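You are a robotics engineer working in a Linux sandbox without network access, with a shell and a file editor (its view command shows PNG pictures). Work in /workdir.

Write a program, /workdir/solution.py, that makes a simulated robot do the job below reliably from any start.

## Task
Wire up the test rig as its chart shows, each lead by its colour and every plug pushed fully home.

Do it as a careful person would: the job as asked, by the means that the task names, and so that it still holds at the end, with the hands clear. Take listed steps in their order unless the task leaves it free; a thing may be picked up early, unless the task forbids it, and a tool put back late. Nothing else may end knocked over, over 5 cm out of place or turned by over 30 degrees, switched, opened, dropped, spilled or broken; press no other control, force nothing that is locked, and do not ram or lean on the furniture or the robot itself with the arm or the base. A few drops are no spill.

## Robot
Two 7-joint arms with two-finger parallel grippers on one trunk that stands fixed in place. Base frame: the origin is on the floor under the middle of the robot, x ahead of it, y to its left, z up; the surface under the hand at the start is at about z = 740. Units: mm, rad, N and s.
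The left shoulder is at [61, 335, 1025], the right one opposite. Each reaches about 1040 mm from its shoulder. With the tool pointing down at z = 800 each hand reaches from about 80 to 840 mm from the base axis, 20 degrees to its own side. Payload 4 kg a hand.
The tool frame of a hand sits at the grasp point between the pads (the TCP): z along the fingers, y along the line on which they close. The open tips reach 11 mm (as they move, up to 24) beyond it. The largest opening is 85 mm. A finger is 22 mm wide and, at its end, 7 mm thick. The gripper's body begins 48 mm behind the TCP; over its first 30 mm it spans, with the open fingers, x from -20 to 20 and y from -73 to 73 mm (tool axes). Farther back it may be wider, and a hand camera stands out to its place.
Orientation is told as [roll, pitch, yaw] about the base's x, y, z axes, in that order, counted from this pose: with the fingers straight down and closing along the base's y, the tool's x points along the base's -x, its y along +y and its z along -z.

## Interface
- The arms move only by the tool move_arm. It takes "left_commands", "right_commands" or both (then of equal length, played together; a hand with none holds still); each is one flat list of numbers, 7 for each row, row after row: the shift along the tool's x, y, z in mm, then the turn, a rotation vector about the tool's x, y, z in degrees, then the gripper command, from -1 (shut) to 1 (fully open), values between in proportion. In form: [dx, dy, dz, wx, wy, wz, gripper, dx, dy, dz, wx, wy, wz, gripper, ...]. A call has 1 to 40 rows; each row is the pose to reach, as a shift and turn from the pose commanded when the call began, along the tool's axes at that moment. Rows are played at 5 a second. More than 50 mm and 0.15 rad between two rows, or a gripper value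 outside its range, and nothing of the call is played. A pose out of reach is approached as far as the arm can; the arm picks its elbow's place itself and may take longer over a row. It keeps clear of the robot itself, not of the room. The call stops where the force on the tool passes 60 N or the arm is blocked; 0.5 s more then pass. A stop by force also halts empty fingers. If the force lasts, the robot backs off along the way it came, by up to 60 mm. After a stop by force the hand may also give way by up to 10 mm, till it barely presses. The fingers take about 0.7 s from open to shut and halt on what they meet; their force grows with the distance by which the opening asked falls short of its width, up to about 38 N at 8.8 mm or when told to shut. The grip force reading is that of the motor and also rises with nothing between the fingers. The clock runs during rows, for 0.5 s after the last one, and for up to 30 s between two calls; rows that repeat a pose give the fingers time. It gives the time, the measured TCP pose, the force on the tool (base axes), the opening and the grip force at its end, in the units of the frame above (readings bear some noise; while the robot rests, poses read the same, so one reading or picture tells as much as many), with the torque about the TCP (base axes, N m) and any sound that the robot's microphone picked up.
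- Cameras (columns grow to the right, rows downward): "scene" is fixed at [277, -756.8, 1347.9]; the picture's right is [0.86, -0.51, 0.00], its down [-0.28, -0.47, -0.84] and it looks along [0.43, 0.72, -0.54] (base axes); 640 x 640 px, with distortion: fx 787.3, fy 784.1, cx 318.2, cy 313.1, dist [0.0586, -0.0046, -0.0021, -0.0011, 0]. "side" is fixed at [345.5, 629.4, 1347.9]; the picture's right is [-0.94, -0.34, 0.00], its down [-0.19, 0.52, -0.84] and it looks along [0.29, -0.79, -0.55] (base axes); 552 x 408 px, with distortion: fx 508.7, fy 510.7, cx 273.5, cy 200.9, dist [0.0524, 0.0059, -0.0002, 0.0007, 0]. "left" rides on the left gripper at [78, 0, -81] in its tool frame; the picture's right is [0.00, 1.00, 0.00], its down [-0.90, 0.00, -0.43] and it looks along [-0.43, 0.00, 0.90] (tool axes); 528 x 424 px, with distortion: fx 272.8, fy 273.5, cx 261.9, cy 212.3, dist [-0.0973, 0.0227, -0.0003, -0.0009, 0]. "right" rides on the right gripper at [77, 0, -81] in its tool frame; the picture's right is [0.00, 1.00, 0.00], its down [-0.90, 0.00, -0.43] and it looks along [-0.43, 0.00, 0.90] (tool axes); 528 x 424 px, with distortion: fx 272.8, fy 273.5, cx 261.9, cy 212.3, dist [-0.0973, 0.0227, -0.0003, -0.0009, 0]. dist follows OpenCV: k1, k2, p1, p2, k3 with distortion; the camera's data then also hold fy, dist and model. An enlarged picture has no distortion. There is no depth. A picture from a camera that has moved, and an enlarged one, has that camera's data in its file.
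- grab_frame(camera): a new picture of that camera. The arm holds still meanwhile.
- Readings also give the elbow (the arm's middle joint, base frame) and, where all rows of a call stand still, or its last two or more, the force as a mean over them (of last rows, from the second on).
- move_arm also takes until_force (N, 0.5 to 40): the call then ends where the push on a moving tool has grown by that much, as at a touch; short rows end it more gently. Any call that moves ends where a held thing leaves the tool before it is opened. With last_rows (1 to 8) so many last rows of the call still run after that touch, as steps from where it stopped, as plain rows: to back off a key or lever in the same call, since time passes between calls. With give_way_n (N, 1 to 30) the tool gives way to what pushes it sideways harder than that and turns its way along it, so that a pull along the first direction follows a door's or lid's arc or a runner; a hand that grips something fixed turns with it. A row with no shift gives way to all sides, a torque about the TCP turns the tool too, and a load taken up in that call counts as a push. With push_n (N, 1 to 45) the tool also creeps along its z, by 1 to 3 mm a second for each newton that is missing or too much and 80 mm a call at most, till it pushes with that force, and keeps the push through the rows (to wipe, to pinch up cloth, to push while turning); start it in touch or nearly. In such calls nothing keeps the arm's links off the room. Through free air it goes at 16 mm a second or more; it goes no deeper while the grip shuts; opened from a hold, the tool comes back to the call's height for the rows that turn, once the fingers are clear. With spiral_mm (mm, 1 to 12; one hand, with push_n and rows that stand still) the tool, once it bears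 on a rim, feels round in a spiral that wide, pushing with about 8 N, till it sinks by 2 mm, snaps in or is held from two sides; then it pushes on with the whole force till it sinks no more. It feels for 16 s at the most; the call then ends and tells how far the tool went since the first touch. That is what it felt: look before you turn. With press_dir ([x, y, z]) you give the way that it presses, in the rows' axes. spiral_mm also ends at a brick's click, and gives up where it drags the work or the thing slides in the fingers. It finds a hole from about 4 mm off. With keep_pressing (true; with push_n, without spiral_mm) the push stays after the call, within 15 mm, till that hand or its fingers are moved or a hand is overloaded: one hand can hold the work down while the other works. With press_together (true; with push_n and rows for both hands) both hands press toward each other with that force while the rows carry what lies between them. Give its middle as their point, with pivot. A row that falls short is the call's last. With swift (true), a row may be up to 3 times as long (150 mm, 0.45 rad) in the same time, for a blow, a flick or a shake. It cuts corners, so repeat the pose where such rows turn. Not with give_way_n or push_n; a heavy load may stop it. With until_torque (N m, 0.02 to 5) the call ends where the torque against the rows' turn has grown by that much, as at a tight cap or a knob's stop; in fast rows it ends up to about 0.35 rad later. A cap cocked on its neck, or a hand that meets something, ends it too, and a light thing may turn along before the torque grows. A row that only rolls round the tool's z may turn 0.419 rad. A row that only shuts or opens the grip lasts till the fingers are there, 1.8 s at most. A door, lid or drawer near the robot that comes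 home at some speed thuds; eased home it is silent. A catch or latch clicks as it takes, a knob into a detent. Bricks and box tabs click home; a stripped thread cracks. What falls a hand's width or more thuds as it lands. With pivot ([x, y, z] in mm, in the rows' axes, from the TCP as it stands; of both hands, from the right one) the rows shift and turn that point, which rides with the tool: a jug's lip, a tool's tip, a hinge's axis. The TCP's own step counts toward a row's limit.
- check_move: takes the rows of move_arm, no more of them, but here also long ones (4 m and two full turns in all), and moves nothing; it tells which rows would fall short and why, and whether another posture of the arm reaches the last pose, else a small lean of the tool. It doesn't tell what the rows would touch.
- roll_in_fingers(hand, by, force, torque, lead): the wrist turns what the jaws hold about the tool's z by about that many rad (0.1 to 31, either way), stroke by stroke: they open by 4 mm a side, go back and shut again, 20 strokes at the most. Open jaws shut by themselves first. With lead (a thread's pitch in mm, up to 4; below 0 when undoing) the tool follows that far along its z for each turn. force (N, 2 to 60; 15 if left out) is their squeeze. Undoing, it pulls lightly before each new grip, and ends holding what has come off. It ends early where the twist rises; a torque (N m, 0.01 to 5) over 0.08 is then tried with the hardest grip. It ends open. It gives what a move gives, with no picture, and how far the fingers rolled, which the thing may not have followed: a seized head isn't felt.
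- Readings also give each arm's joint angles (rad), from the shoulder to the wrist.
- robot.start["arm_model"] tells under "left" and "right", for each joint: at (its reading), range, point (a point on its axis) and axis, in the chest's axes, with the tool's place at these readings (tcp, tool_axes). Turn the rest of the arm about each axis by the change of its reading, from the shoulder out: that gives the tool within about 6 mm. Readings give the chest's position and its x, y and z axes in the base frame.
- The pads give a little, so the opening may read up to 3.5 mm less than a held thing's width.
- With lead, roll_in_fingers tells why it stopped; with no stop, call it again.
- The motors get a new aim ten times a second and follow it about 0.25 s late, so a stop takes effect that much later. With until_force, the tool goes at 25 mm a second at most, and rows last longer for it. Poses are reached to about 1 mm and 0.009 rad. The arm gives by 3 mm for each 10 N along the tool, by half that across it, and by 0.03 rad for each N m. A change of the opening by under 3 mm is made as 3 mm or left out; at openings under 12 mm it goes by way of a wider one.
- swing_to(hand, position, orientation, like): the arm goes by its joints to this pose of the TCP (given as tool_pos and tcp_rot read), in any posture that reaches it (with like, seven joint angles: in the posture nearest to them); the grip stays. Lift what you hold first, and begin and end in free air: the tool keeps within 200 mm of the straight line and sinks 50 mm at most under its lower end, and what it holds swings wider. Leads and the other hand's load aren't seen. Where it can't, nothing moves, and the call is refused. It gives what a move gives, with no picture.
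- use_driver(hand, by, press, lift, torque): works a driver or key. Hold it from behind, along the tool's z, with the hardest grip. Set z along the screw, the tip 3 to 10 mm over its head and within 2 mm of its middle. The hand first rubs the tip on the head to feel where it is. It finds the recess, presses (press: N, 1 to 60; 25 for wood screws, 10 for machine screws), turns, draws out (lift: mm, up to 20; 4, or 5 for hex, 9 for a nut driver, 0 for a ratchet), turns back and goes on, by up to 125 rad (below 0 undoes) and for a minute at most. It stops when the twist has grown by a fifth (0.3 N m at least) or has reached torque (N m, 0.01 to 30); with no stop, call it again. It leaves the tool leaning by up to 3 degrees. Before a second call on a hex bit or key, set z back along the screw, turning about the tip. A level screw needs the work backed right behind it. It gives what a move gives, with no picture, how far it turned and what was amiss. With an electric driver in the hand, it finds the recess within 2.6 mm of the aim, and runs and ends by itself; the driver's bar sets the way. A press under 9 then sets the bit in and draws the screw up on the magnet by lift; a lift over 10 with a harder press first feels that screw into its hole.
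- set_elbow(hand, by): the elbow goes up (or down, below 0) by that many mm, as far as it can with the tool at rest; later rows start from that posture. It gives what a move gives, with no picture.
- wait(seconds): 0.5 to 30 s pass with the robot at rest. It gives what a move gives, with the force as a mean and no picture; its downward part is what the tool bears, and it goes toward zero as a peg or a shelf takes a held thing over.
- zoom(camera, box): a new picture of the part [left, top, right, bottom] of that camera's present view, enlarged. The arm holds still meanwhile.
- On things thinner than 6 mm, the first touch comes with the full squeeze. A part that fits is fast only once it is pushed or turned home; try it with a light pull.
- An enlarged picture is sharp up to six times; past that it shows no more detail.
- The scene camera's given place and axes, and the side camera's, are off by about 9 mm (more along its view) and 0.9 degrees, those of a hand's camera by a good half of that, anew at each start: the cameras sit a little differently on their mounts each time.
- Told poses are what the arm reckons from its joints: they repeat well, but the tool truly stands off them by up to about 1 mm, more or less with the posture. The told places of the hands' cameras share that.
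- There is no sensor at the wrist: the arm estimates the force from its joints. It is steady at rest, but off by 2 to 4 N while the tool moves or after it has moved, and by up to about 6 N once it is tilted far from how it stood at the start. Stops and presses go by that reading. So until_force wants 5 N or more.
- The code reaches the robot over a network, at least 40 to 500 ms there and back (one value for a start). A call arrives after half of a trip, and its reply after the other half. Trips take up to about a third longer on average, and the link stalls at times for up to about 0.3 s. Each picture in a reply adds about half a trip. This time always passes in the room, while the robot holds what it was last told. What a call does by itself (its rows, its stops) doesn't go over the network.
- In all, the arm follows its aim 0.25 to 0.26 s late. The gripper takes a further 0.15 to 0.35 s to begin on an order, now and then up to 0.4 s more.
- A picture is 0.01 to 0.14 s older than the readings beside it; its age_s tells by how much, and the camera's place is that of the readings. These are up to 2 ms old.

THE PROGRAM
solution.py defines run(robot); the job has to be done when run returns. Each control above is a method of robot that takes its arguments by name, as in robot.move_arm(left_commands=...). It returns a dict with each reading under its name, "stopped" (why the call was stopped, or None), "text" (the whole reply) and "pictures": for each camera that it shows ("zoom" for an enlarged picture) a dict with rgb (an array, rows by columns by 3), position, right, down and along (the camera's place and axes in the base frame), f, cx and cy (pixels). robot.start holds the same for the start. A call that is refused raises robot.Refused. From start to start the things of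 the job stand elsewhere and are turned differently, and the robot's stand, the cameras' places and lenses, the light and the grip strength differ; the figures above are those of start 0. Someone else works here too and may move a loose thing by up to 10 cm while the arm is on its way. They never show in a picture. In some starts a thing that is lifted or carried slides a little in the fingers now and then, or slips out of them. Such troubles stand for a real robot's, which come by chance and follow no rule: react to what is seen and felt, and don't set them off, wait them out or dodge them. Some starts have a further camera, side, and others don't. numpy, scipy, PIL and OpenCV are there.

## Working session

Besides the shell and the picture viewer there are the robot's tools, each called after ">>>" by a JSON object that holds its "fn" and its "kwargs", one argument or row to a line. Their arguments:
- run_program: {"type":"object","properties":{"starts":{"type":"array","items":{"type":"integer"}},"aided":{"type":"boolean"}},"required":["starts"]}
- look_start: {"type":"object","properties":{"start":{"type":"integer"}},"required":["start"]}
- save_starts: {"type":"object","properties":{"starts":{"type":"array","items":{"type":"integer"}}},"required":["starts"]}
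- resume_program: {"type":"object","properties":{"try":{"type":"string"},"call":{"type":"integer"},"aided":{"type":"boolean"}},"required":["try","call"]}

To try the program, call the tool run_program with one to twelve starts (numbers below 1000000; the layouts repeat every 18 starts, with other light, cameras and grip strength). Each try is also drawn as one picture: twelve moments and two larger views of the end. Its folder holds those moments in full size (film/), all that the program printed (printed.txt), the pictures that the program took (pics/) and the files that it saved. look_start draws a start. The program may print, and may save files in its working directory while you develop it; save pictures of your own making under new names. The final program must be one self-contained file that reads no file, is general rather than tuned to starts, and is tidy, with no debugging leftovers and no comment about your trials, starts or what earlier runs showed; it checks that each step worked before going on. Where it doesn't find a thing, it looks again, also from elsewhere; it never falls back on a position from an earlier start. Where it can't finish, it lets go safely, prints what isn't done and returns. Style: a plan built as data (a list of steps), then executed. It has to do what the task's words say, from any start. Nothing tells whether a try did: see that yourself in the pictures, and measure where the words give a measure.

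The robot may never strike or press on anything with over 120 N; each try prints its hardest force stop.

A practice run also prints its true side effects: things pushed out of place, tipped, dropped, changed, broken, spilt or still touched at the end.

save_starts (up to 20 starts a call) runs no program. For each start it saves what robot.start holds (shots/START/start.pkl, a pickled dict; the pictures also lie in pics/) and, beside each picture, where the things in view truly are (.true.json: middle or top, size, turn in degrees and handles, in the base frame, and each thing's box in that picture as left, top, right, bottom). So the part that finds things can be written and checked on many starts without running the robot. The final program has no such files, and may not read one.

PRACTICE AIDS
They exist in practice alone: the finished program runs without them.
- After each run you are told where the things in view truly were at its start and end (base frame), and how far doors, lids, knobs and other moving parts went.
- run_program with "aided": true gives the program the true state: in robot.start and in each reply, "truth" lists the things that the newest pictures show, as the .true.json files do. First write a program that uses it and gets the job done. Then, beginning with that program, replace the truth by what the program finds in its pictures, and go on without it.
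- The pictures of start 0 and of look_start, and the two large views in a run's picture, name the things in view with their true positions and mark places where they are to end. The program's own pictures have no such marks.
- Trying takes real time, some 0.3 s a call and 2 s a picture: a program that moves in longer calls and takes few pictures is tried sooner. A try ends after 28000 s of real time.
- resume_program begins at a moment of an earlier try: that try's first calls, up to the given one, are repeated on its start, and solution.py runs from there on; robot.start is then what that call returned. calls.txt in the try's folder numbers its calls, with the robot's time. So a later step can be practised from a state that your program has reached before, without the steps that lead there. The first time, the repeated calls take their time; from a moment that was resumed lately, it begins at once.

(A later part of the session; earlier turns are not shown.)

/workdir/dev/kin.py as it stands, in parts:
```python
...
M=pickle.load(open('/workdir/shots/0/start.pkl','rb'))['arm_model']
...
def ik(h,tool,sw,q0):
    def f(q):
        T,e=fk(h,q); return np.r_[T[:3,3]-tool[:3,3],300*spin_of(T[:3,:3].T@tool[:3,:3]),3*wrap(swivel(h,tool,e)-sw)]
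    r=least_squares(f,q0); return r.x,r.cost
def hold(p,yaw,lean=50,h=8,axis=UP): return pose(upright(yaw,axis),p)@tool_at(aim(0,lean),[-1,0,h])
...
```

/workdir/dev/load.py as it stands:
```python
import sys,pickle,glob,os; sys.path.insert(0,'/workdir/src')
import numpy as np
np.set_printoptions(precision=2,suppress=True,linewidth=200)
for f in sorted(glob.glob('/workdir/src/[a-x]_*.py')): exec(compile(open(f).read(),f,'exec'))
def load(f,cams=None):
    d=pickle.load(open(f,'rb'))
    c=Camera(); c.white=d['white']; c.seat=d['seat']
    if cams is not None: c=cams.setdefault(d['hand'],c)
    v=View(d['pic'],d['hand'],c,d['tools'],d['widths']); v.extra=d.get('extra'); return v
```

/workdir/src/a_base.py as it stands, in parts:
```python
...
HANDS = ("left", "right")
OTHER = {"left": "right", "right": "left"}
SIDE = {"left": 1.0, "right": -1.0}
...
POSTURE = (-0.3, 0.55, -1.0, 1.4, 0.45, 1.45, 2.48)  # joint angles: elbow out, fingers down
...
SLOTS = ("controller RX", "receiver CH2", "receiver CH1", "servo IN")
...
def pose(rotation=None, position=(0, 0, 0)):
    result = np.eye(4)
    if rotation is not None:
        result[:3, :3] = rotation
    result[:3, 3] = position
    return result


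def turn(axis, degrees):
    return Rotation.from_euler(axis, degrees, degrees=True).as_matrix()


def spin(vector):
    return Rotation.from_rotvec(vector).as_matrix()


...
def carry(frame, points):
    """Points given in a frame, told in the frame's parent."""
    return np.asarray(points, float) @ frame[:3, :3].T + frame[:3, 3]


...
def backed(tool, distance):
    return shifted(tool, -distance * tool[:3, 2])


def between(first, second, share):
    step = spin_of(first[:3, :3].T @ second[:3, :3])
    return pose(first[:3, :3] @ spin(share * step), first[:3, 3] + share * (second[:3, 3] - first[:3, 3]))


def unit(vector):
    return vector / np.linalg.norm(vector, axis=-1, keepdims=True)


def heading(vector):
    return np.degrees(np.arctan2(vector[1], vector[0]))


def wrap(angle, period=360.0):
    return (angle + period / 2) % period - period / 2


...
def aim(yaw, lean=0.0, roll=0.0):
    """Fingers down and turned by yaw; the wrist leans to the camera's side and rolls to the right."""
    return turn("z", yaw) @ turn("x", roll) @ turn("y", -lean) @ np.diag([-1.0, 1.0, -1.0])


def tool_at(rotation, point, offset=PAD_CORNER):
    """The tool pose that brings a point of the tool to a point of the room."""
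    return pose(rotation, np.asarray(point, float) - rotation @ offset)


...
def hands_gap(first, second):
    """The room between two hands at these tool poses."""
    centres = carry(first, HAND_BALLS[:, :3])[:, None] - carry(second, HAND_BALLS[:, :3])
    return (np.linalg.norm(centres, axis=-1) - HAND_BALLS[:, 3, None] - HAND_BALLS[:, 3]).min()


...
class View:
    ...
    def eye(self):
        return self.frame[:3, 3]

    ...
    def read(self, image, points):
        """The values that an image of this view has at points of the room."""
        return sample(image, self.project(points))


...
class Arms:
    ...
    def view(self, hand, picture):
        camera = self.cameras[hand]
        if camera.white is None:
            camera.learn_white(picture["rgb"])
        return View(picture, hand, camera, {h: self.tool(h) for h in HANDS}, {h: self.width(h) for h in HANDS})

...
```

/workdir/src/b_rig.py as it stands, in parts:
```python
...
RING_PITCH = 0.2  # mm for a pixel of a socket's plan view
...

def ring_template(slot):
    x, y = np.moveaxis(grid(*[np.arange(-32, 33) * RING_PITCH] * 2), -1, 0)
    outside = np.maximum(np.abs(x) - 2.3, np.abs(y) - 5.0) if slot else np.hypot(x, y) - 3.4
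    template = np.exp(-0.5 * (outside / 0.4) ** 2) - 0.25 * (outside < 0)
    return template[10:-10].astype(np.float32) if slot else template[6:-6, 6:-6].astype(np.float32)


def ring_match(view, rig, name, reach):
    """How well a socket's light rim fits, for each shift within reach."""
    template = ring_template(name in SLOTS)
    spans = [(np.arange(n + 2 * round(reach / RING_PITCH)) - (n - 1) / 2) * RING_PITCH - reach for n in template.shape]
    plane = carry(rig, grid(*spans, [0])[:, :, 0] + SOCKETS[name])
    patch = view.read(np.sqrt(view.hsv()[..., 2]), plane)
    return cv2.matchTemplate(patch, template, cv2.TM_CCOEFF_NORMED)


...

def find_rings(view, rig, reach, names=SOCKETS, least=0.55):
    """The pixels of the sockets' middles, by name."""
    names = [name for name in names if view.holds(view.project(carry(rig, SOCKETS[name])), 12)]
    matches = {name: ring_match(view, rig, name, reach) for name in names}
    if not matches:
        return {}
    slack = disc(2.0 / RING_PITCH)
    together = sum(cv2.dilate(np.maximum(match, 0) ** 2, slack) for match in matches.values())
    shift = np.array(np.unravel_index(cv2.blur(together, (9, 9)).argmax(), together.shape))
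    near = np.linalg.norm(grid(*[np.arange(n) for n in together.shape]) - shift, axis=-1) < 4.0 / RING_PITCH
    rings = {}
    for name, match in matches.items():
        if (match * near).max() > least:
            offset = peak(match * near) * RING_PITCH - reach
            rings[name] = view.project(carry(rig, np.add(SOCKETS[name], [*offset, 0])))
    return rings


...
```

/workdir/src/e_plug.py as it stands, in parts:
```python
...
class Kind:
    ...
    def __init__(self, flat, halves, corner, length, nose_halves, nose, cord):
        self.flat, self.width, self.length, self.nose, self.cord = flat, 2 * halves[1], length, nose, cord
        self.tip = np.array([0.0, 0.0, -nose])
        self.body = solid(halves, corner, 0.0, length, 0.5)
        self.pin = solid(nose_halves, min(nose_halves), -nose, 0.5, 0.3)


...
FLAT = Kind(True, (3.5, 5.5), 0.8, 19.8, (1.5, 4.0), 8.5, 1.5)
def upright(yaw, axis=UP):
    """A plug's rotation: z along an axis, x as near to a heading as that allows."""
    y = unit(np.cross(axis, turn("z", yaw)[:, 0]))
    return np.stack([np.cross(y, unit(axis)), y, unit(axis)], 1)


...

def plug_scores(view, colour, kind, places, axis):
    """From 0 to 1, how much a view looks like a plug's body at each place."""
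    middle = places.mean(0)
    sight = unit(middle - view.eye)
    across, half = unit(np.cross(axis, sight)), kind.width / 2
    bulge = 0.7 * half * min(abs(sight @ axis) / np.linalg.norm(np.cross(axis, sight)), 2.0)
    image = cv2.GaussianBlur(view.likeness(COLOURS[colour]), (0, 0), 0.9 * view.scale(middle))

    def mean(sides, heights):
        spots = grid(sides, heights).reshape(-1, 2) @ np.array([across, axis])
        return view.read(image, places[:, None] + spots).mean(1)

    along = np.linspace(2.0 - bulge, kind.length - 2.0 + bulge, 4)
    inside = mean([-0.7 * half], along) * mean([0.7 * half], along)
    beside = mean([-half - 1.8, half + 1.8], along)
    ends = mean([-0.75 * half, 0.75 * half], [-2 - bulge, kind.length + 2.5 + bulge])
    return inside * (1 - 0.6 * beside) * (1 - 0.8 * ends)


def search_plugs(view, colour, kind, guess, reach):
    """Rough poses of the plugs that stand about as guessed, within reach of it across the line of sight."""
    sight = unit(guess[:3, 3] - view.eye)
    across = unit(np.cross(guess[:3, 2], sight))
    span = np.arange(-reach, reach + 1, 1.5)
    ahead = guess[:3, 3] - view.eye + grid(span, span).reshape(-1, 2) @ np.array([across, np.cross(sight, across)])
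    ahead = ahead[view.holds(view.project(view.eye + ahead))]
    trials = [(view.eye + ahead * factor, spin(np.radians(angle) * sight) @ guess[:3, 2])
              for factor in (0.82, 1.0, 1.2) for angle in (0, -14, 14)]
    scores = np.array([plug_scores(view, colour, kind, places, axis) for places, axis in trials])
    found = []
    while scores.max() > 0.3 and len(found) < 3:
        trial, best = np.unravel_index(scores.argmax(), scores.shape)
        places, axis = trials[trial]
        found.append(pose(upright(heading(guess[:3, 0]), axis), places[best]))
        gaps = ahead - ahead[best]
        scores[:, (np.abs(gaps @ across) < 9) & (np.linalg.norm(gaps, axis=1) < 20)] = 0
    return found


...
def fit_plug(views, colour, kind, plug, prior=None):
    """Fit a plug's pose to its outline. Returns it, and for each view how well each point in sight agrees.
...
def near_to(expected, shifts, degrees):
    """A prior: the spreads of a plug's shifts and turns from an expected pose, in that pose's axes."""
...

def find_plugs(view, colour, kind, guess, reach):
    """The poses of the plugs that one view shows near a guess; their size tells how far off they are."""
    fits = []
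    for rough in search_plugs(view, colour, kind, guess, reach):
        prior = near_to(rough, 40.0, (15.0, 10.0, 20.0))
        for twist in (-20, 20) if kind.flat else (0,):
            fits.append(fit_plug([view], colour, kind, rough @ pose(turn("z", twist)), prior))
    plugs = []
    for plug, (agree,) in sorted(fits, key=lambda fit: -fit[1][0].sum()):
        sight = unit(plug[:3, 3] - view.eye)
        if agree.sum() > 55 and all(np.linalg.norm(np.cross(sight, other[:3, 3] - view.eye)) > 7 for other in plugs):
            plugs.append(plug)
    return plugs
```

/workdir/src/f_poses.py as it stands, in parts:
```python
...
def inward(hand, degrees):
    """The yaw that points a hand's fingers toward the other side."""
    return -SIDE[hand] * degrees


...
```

```bash
cd /workdir/dev && cat > t_k3.py <<'E'
from kin import *
def tab(tag,h,tool):
    out=[]
    for sw in (0,25,50,75,100):
        q=np.array(POSTURE); T0=pose(aim(0,5),[520,SIDE[h]*190,1040])
        q,c=ik(h,T0,sw,q)
        for s in (.33,.66,1): q,c=ik(h,between(T0,tool,s),sw,q)
        R=np.array(M[h]['range']); m=np.minimum(q-R[:,0],R[:,1]-q)
        out.append('%5.2f(j%d)%4.1f'%(m.min(),m.argmin()+1,q[5]) if c<1 else '    ----     ')
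    print('%-22s'%(tag+' '+h[0]),' | '.join(out))
for H in ([560,0,990],[540,0,1030]):
    H=np.array(H,float); print(H)
    for h in HANDS:
        tab('take',h,hold(H,inward(h,45)))
        tab('take b110',h,backed(hold(H,inward(h,45)),110))
        yaw=inward(h,45); tab('hang',h,tool_at(aim(yaw, 30, inward(h, 20)), H + turn("z", yaw) @ [-15, 0, 132]))
        tab('second round',h,backed(hold(H+[-32,SIDE[h]*32,-58],inward(h,58),32),75))
        tab('second flat',h,backed(hold(H+[0,0,-95],inward(h,8),46),110))
        for dy in (0,-60,-110,30):
            tab('hold flat %d'%dy,h,tool_at(turn('z',dy)@aim(0,-8,inward(h,20)),H+[0,SIDE[h]*20,85]))
H=np.array([540,0,1030.])
for lean in (8,-8,-15):
  for h in HANDS:
    o=OTHER[h]; print(lean,h,end=': ')
    for off in ([5,-SIDE[h]*28,-185],[50,SIDE[h]*10,-165]):
        for dy in (30,0,-30,-60,-90,-120):
            Rz=turn('z',dy); holder=tool_at(Rz@aim(0,lean,inward(h,20)),H-Rz@off)
            print(round(min(hands_gap(holder,hold(H,inward(o,8)+t,46)) for t in (-20,0,20))),end=' ')
        print('|',end=' ')
    print()
E
python3 t_k3.py
```

```text
[560.   0. 990.]
take l                 -1.85(j7) 0.3 |  0.56(j4) 0.1 |  0.56(j4) 0.5 |  0.56(j4) 1.0 |  0.56(j4) 1.4
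take b110 l            -1.33(j7) 0.4 | -0.04(j7) 0.3 |  0.49(j4) 0.6 |  0.49(j4) 1.0 |  0.48(j4) 1.4
hang l                 -0.61(j7) 1.2 | -0.32(j7) 1.1 | -0.00(j7) 1.2 |  0.26(j7) 1.3 |  0.44(j7) 1.5
second round l         -1.12(j7) 0.7 | -0.52(j7) 0.6 |  0.00(j7) 0.8 |  0.29(j7) 1.1 |  0.42(j7) 1.5
second flat l           0.49(j4) 0.6 |  0.51(j4) 1.0 |  0.52(j4) 1.4 |  0.22(j6) 1.8 | -0.18(j6) 2.2
hold flat 0 l           0.27(j7) 1.7 |  0.35(j6) 1.7 |  0.33(j6) 1.7 |  0.24(j6) 1.8 |  0.11(j6) 1.9
hold flat -60 l            ----      |     ----      |     ----      |     ----      |     ----     
hold flat -110 l           ----      |     ----      |     ----      |     ----      |     ----     
hold flat 30 l          0.65(j6) 1.4 |  0.69(j6) 1.4 |  0.63(j6) 1.4 |  0.48(j6) 1.6 |  0.27(j6) 1.8
take r                 -1.85(j7) 0.3 |  0.56(j4) 0.1 |  0.56(j4) 0.6 |  0.56(j4) 1.0 |  0.56(j4) 1.4
take b110 r            -1.33(j7) 0.4 | -0.04(j7) 0.3 |  0.49(j4) 0.6 |  0.49(j4) 1.0 |  0.48(j4) 1.4
hang r                 -0.61(j7) 1.2 | -0.32(j7) 1.1 | -0.00(j7) 1.2 |  0.26(j7) 1.3 |  0.44(j7) 1.5
second round r         -1.12(j7) 0.7 | -0.52(j7) 0.6 |  0.00(j7) 0.8 |  0.29(j7) 1.1 |  0.42(j7) 1.5
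second flat r           0.49(j4) 0.6 |  0.51(j4) 1.0 |  0.52(j4) 1.4 |  0.22(j6) 1.8 | -0.18(j6) 2.2
hold flat 0 r           0.27(j7) 1.7 |  0.35(j6) 1.7 |  0.33(j6) 1.7 |  0.24(j6) 1.8 |  0.11(j6) 1.9
hold flat -60 r         0.89(j6) 1.2 |  0.88(j6) 1.2 |  0.75(j6) 1.3 |  0.54(j6) 1.5 |  0.27(j6) 1.8
hold flat -110 r        0.86(j6) 1.2 |  0.74(j6) 1.3 |  0.53(j6) 1.5 |  0.27(j6) 1.8 | -0.02(j6) 2.1
hold flat 30 r             ----      |     ----      |     ----      |     ----      |     ----     
[ 540.    0. 1030.]
take l                 -1.40(j7) 0.3 |  0.53(j7) 0.2 |  0.58(j4) 0.6 |  0.58(j4) 1.0 |  0.58(j4) 1.4
take b110 l            -1.04(j7) 0.5 | -0.06(j7) 0.4 |  0.54(j4) 0.7 |  0.54(j4) 1.0 |  0.54(j4) 1.4
hang l                 -0.54(j7) 1.3 | -0.27(j7) 1.2 |  0.03(j7) 1.2 |  0.27(j7) 1.4 |  0.45(j7) 1.6
second round l         -1.02(j7) 0.8 | -0.49(j7) 0.8 | -0.01(j7) 0.9 |  0.28(j7) 1.2 |  0.44(j7) 1.5
second flat l           0.53(j4) 0.7 |  0.56(j4) 1.1 |  0.56(j4) 1.5 |  0.16(j6) 1.9 | -0.24(j6) 2.3
hold flat 0 l           0.23(j6) 1.8 |  0.27(j6) 1.8 |  0.25(j6) 1.8 |  0.17(j6) 1.9 |  0.05(j6) 2.0
hold flat -60 l            ----      |     ----      |     ----      |     ----      |     ----     
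hold flat -110 l           ----      |     ----      |     ----      |     ----      |     ----     
hold flat 30 l          0.57(j6) 1.5 |  0.60(j6) 1.4 |  0.55(j6) 1.5 |  0.41(j6) 1.6 |  0.22(j6) 1.8
take r                 -1.40(j7) 0.3 |  0.53(j7) 0.2 |  0.58(j4) 0.6 |  0.58(j4) 1.0 |  0.58(j4) 1.4
take b110 r            -1.04(j7) 0.5 | -0.06(j7) 0.4 |  0.54(j4) 0.7 |  0.54(j4) 1.0 |  0.54(j4) 1.4
hang r                 -0.54(j7) 1.3 | -0.27(j7) 1.2 |  0.03(j7) 1.2 |  0.28(j7) 1.4 |  0.45(j7) 1.6
second round r         -1.02(j7) 0.8 | -0.49(j7) 0.8 | -0.01(j7) 0.9 |  0.28(j7) 1.2 |  0.44(j7) 1.5
second flat r           0.53(j4) 0.7 |  0.56(j4) 1.1 |  0.56(j4) 1.5 |  0.16(j6) 1.9 | -0.24(j6) 2.3
hold flat 0 r           0.23(j6) 1.8 |  0.27(j6) 1.8 |  0.25(j6) 1.8 |  0.17(j6) 1.9 |  0.05(j6) 2.0
hold flat -60 r         0.79(j6) 1.2 |  0.79(j6) 1.3 |  0.67(j6) 1.4 |  0.46(j6) 1.6 |  0.21(j6) 1.8
hold flat -110 r        0.75(j6) 1.3 |  0.64(j6) 1.4 |  0.45(j6) 1.6 |  0.20(j6) 1.8 | -0.08(j6) 2.1
hold flat 30 r             ----      |     ----      |     ----      |     ----      |     ----     
8 left: 31 45 53 59 58 52 | -2 -1 1 9 24 41 | 
8 right: 53 45 31 20 17 17 | 1 -1 -2 5 20 37 | 
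-8 left: 31 45 53 58 55 48 | -3 -2 0 6 21 37 | 
-8 right: 53 45 31 19 14 15 | 0 -2 -3 4 19 31 | 
-15 left: 31 45 53 57 53 46 | -4 -3 -1 5 19 35 | 
-15 right: 53 45 31 18 13 13 | -1 -3 -4 4 18 27 | 
```

```bash
cd /workdir/src && python3 - <<'E'
def sub(f, a, b, n=1):
    s=open(f).read(); assert s.count(a)>=1, (f,a); open(f,'w').write(s.replace(a,b) if n==0 else s.replace(a,b,n))
# rings
sub('b_rig.py','''def ring_template(slot):
''','''def ring_template(slot, inside):
''')
sub('b_rig.py','''    template = np.exp(-0.5 * (outside / 0.4) ** 2) - 0.25 * (outside < 0)
''','''    rim = np.exp(-0.5 * (outside / 0.4) ** 2)
    template = rim + inside * (1 - rim) * (outside < 0)
''')
sub('b_rig.py','''    """How well a socket's light rim fits, for each shift within reach."""
    template = ring_template(name in SLOTS)
    spans = [(np.arange(n + 2 * round(reach / RING_PITCH)) - (n - 1) / 2) * RING_PITCH - reach for n in template.shape]
''','''    """How well a socket's light rim fits, for each shift within reach. Seen from low down, its inside gleams."""
    templates = [ring_template(name in SLOTS, inside) for inside in (-0.3, 0.2, 0.7)]
    spans = [(np.arange(n + 2 * round(reach / RING_PITCH)) - (n - 1) / 2) * RING_PITCH - reach
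             for n in templates[0].shape]
''')
sub('b_rig.py','''    return cv2.matchTemplate(patch, template, cv2.TM_CCOEFF_NORMED)''','''    return np.max([cv2.matchTemplate(patch, template, cv2.TM_CCOEFF_NORMED) for template in templates], axis=0)''')
sub('b_rig.py','least=0.55','least=0.65')
# plug search
sub('e_plug.py','''def plug_scores(view, colour, kind, places, axis):''','''def plug_scores(view, colour, kind, places, axis, half):''')
sub('e_plug.py','''    across, half = unit(np.cross(axis, sight)), kind.width / 2
''','''    across = unit(np.cross(axis, sight))
''')
sub('e_plug.py','''    trials = [(view.eye + ahead * factor, spin(np.radians(angle) * sight) @ guess[:3, 2])
              for factor in (0.82, 1.0, 1.2) for angle in (0, -14, 14)]
    scores = np.array([plug_scores(view, colour, kind, places, axis) for places, axis in trials])
''','''    trials = [(view.eye + ahead * factor, spin(np.radians(angle) * sight) @ guess[:3, 2], half)
              for factor in (0.82, 1.0, 1.2) + (1.45,) * (reach > 40) for angle in (0, -14, 14)
              for half in set(kind.halves)]
    scores = np.array([plug_scores(view, colour, kind, *trial) for trial in trials])
''')
sub('e_plug.py','''        places, axis = trials[trial]''','''        places, axis, _ = trials[trial]''')
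sub('e_plug.py','''        self.tip = np.array''','''        self.halves = halves
        self.tip = np.array''')
s=open('e_plug.py').read()
i=s.index('def find_plugs')
s=s[:i]+'''def twisted_fits(views, colour, kind, rough):
    """Fits from a rough pose; for a flat plug, with each of several twists."""
    starts = [rough @ pose(turn("z", twist)) for twist in ((-20, 20, -68, 68) if kind.flat else (0,))]
    return [fit_plug(views, colour, kind, start, near_to(start, 40.0, (15.0, 10.0, 20.0))) for start in starts]


def find_plugs(view, colour, kind, guess, reach):
    """The poses of the plugs that one view shows near a guess; their size tells how far off they are."""
    fits = [fit for rough in search_plugs(view, colour, kind, guess, reach)
            for fit in twisted_fits([view], colour, kind, rough)]
    plugs = []
    for plug, (agree,) in sorted(fits, key=lambda fit: -fit[1][0].sum()):
        sight = unit(plug[:3, 3] - view.eye)
        if agree.sum() > 50 and all(np.linalg.norm(np.cross(sight, other[:3, 3] - view.eye)) > 7 for other in plugs):
            plugs.append(plug)
    return plugs


def join_sightings(views, colour, kind, plugs):
    """The one pose that fits a plug as several views show it, or None if it moved between them."""
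    across = [np.eye(3) - np.outer(*[unit(plug[:3, 3] - view.eye)] * 2) for view, plug in zip(views, plugs)]
    place = np.linalg.solve(sum(across), sum(flat @ view.eye for flat, view in zip(across, views)))
    fits = twisted_fits(views, colour, kind, pose(plugs[-1][:3, :3], place))
    plug, agreement = max(fits, key=lambda fit: sum(agree.sum() for agree in fit[1]))
    return plug if all(agree.sum() > 45 for agree in agreement) else None


'''
open('e_plug.py','w').write(s)
E
cd ../dev && cat > t_tw.py <<'E'
from load import *
import time
def rep(p,v):
    t=min(v.extra['truth'],key=lambda t:np.linalg.norm(t[0]-p[:3,3])); R=turn('z',heading(-v.tools[v.hand][:3,0])).T
    return '%s dyaw %d'%((R@(carry(p,[0,0,5.5])-t[0])).round(1),wrap(heading(p[:3,0])-t[1]-90,180))
S={}
for f in sorted(glob.glob('/workdir/runs/013_start14/0[789]*purple_take*.pkl')+glob.glob('/workdir/runs/013_start0/*[ne]_take*.pkl')):
    v=load(f); c=v.extra['colour']
    if c not in ('purple','green'): continue
    t=min(v.extra['truth'],key=lambda t:t[0][2]); far=np.linalg.norm(t[0]-v.eye)>175
    yaw=heading(-v.tools[v.hand][:3,0]); guess=pose(upright(yaw),[560,0,900] if far and 'second' in f else t[0]+[3,3,-5])
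    t0=time.time(); r=find_plugs(v,c,FLAT,guess,60 if far else 25)
    print(f[18:-4],'far' if far else '','%.1fs'%(time.time()-t0),[rep(p,v) for p in r])
    if r: S[f[18:].split('_')[0]]=(v,r[0])
for a,b in (('start14/082','start14/083'),('start14/082','start14/084'),('start14/081','start14/083'),('start0/064','start0/066'),('start0/063','start0/066')):
    t0=time.time(); p=join_sightings([S[a][0],S[b][0]],'purple',FLAT,[S[a][1],S[b][1]]); print(a,b,p is not None and rep(p,S[b][0]),'%.1fs'%(time.time()-t0))
E
python3 t_tw.py
```

```text
start0/057_purple_takefirst_right far 0.8s ['[-1.8 -0.6  0.7] dyaw 0', '[-1.6 -0.2  0.4] dyaw -2']
start0/058_purple_takefirst_right  0.4s ['[-0.1 -0.2  0.2] dyaw 0']
start0/059_purple_takesecond_left far 0.7s ['[-0.6  0.  -0.2] dyaw 4']
start0/060_purple_takesecond_left  0.4s ['[-1.6  0.3  0.4] dyaw 2']
start0/063_purple_takesecond_left far 0.6s ['[ 0.2 -0.5  0.3] dyaw 0']
start0/064_purple_takesecond_left  0.4s ['[-1.5  0.7  1.2] dyaw 0']
start0/065_purple_takesecond_left  0.4s ['[-1.4  0.7  0.7] dyaw -1']
start0/066_purple_takesecond_left  0.4s ['[ 0.7  0.2 -0. ] dyaw 1']
start0/077_green_takefirst_right far 0.7s ['[-0.1 -0.9 -0.4] dyaw -2', '[-0.5 -0.9  0.4] dyaw 0']
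start0/078_green_takefirst_right  0.3s ['[-0.3 -0.   0.5] dyaw 2']
start0/079_green_takesecond_left far 0.5s ['[-1.1  0.4  0.9] dyaw 4']
start0/080_green_takesecond_left  0.4s ['[-0.4 -0.2  0.3] dyaw 1']
start14/071_purple_takefirst_right far 0.8s ['[-1.8 -0.3  1.5] dyaw -4', '[-2.1 -1.   1.3] dyaw -4']
start14/072_purple_takefirst_right  0.7s ['[-0.7 -0.5  1.6] dyaw 0', '[-0.5 -1.4  1.3] dyaw -1']
start14/073_purple_takesecond_left far 0.5s ['[ 5.6 -0.1 -0.5] dyaw 0']
start14/074_purple_takesecond_left  0.5s ['[ 2.2  0.5 -0.1] dyaw 0']
start14/075_purple_takesecond_left far 0.6s ['[ 4.7 -0.2 -0.7] dyaw 0']
start14/076_purple_takesecond_left far 0.5s ['[ 8.8 -2.3 -2.8] dyaw 0']
start14/077_purple_takesecond_left far 0.6s ['[ 8.8  0.1 -2.7] dyaw 0']
start14/078_purple_takesecond_left  0.5s ['[0.2 0.5 1. ] dyaw 1']
start14/079_purple_takesecond_left far 0.7s ['[ 5.5 -0.3 -1.2] dyaw 0']
start14/080_purple_takesecond_left far 0.6s ['[ 8.5 -1.9 -3.2] dyaw 0']
start14/081_purple_takesecond_left far 0.7s ['[ 8.5  0.3 -2.7] dyaw 0']
start14/082_purple_takesecond_left  0.5s ['[0.3 0.7 1. ] dyaw 1']
start14/083_purple_takesecond_left  0.5s ['[-0.1  0.4  0.5] dyaw 3']
start14/084_purple_takesecond_left  0.6s ['[1.6 0.8 0.2] dyaw -22']
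start14/085_purple_takesecond_left far 0.7s ['[ 4.9 -0.2 -0.4] dyaw 0']
start14/086_purple_takesecond_left far 0.5s ['[ 8.  -1.9 -2.7] dyaw 0']
start14/087_purple_takesecond_left far 0.6s ['[ 7.5  0.3 -2.8] dyaw 0']
start14/088_purple_takesecond_left far 0.7s ['[ 4.3 -0.2 -0.8] dyaw 0']
start14/089_purple_takesecond_left far 0.5s ['[ 7.7 -1.9 -3. ] dyaw 0']
start14/090_purple_takesecond_left far 0.6s ['[ 7.3  0.4 -2.8] dyaw 0']
start14/091_purple_takesecond_left  0.5s ['[1.1 0.6 0.5] dyaw 0']
start14/092_purple_takesecond_left  0.4s ['[0.1 0.7 0.8] dyaw 1']
start14/082 start14/083 [0.9 0.5 0.2] dyaw -58 0.4s
start14/082 start14/084 [0.5 0.6 0.9] dyaw 1 0.4s
start14/081 start14/083 [-0.3  0.4  0.7] dyaw 3 0.4s
start0/064 start0/066 [-0.3  0.4  0.6] dyaw 0 0.4s
start0/063 start0/066 False 0.5s
```

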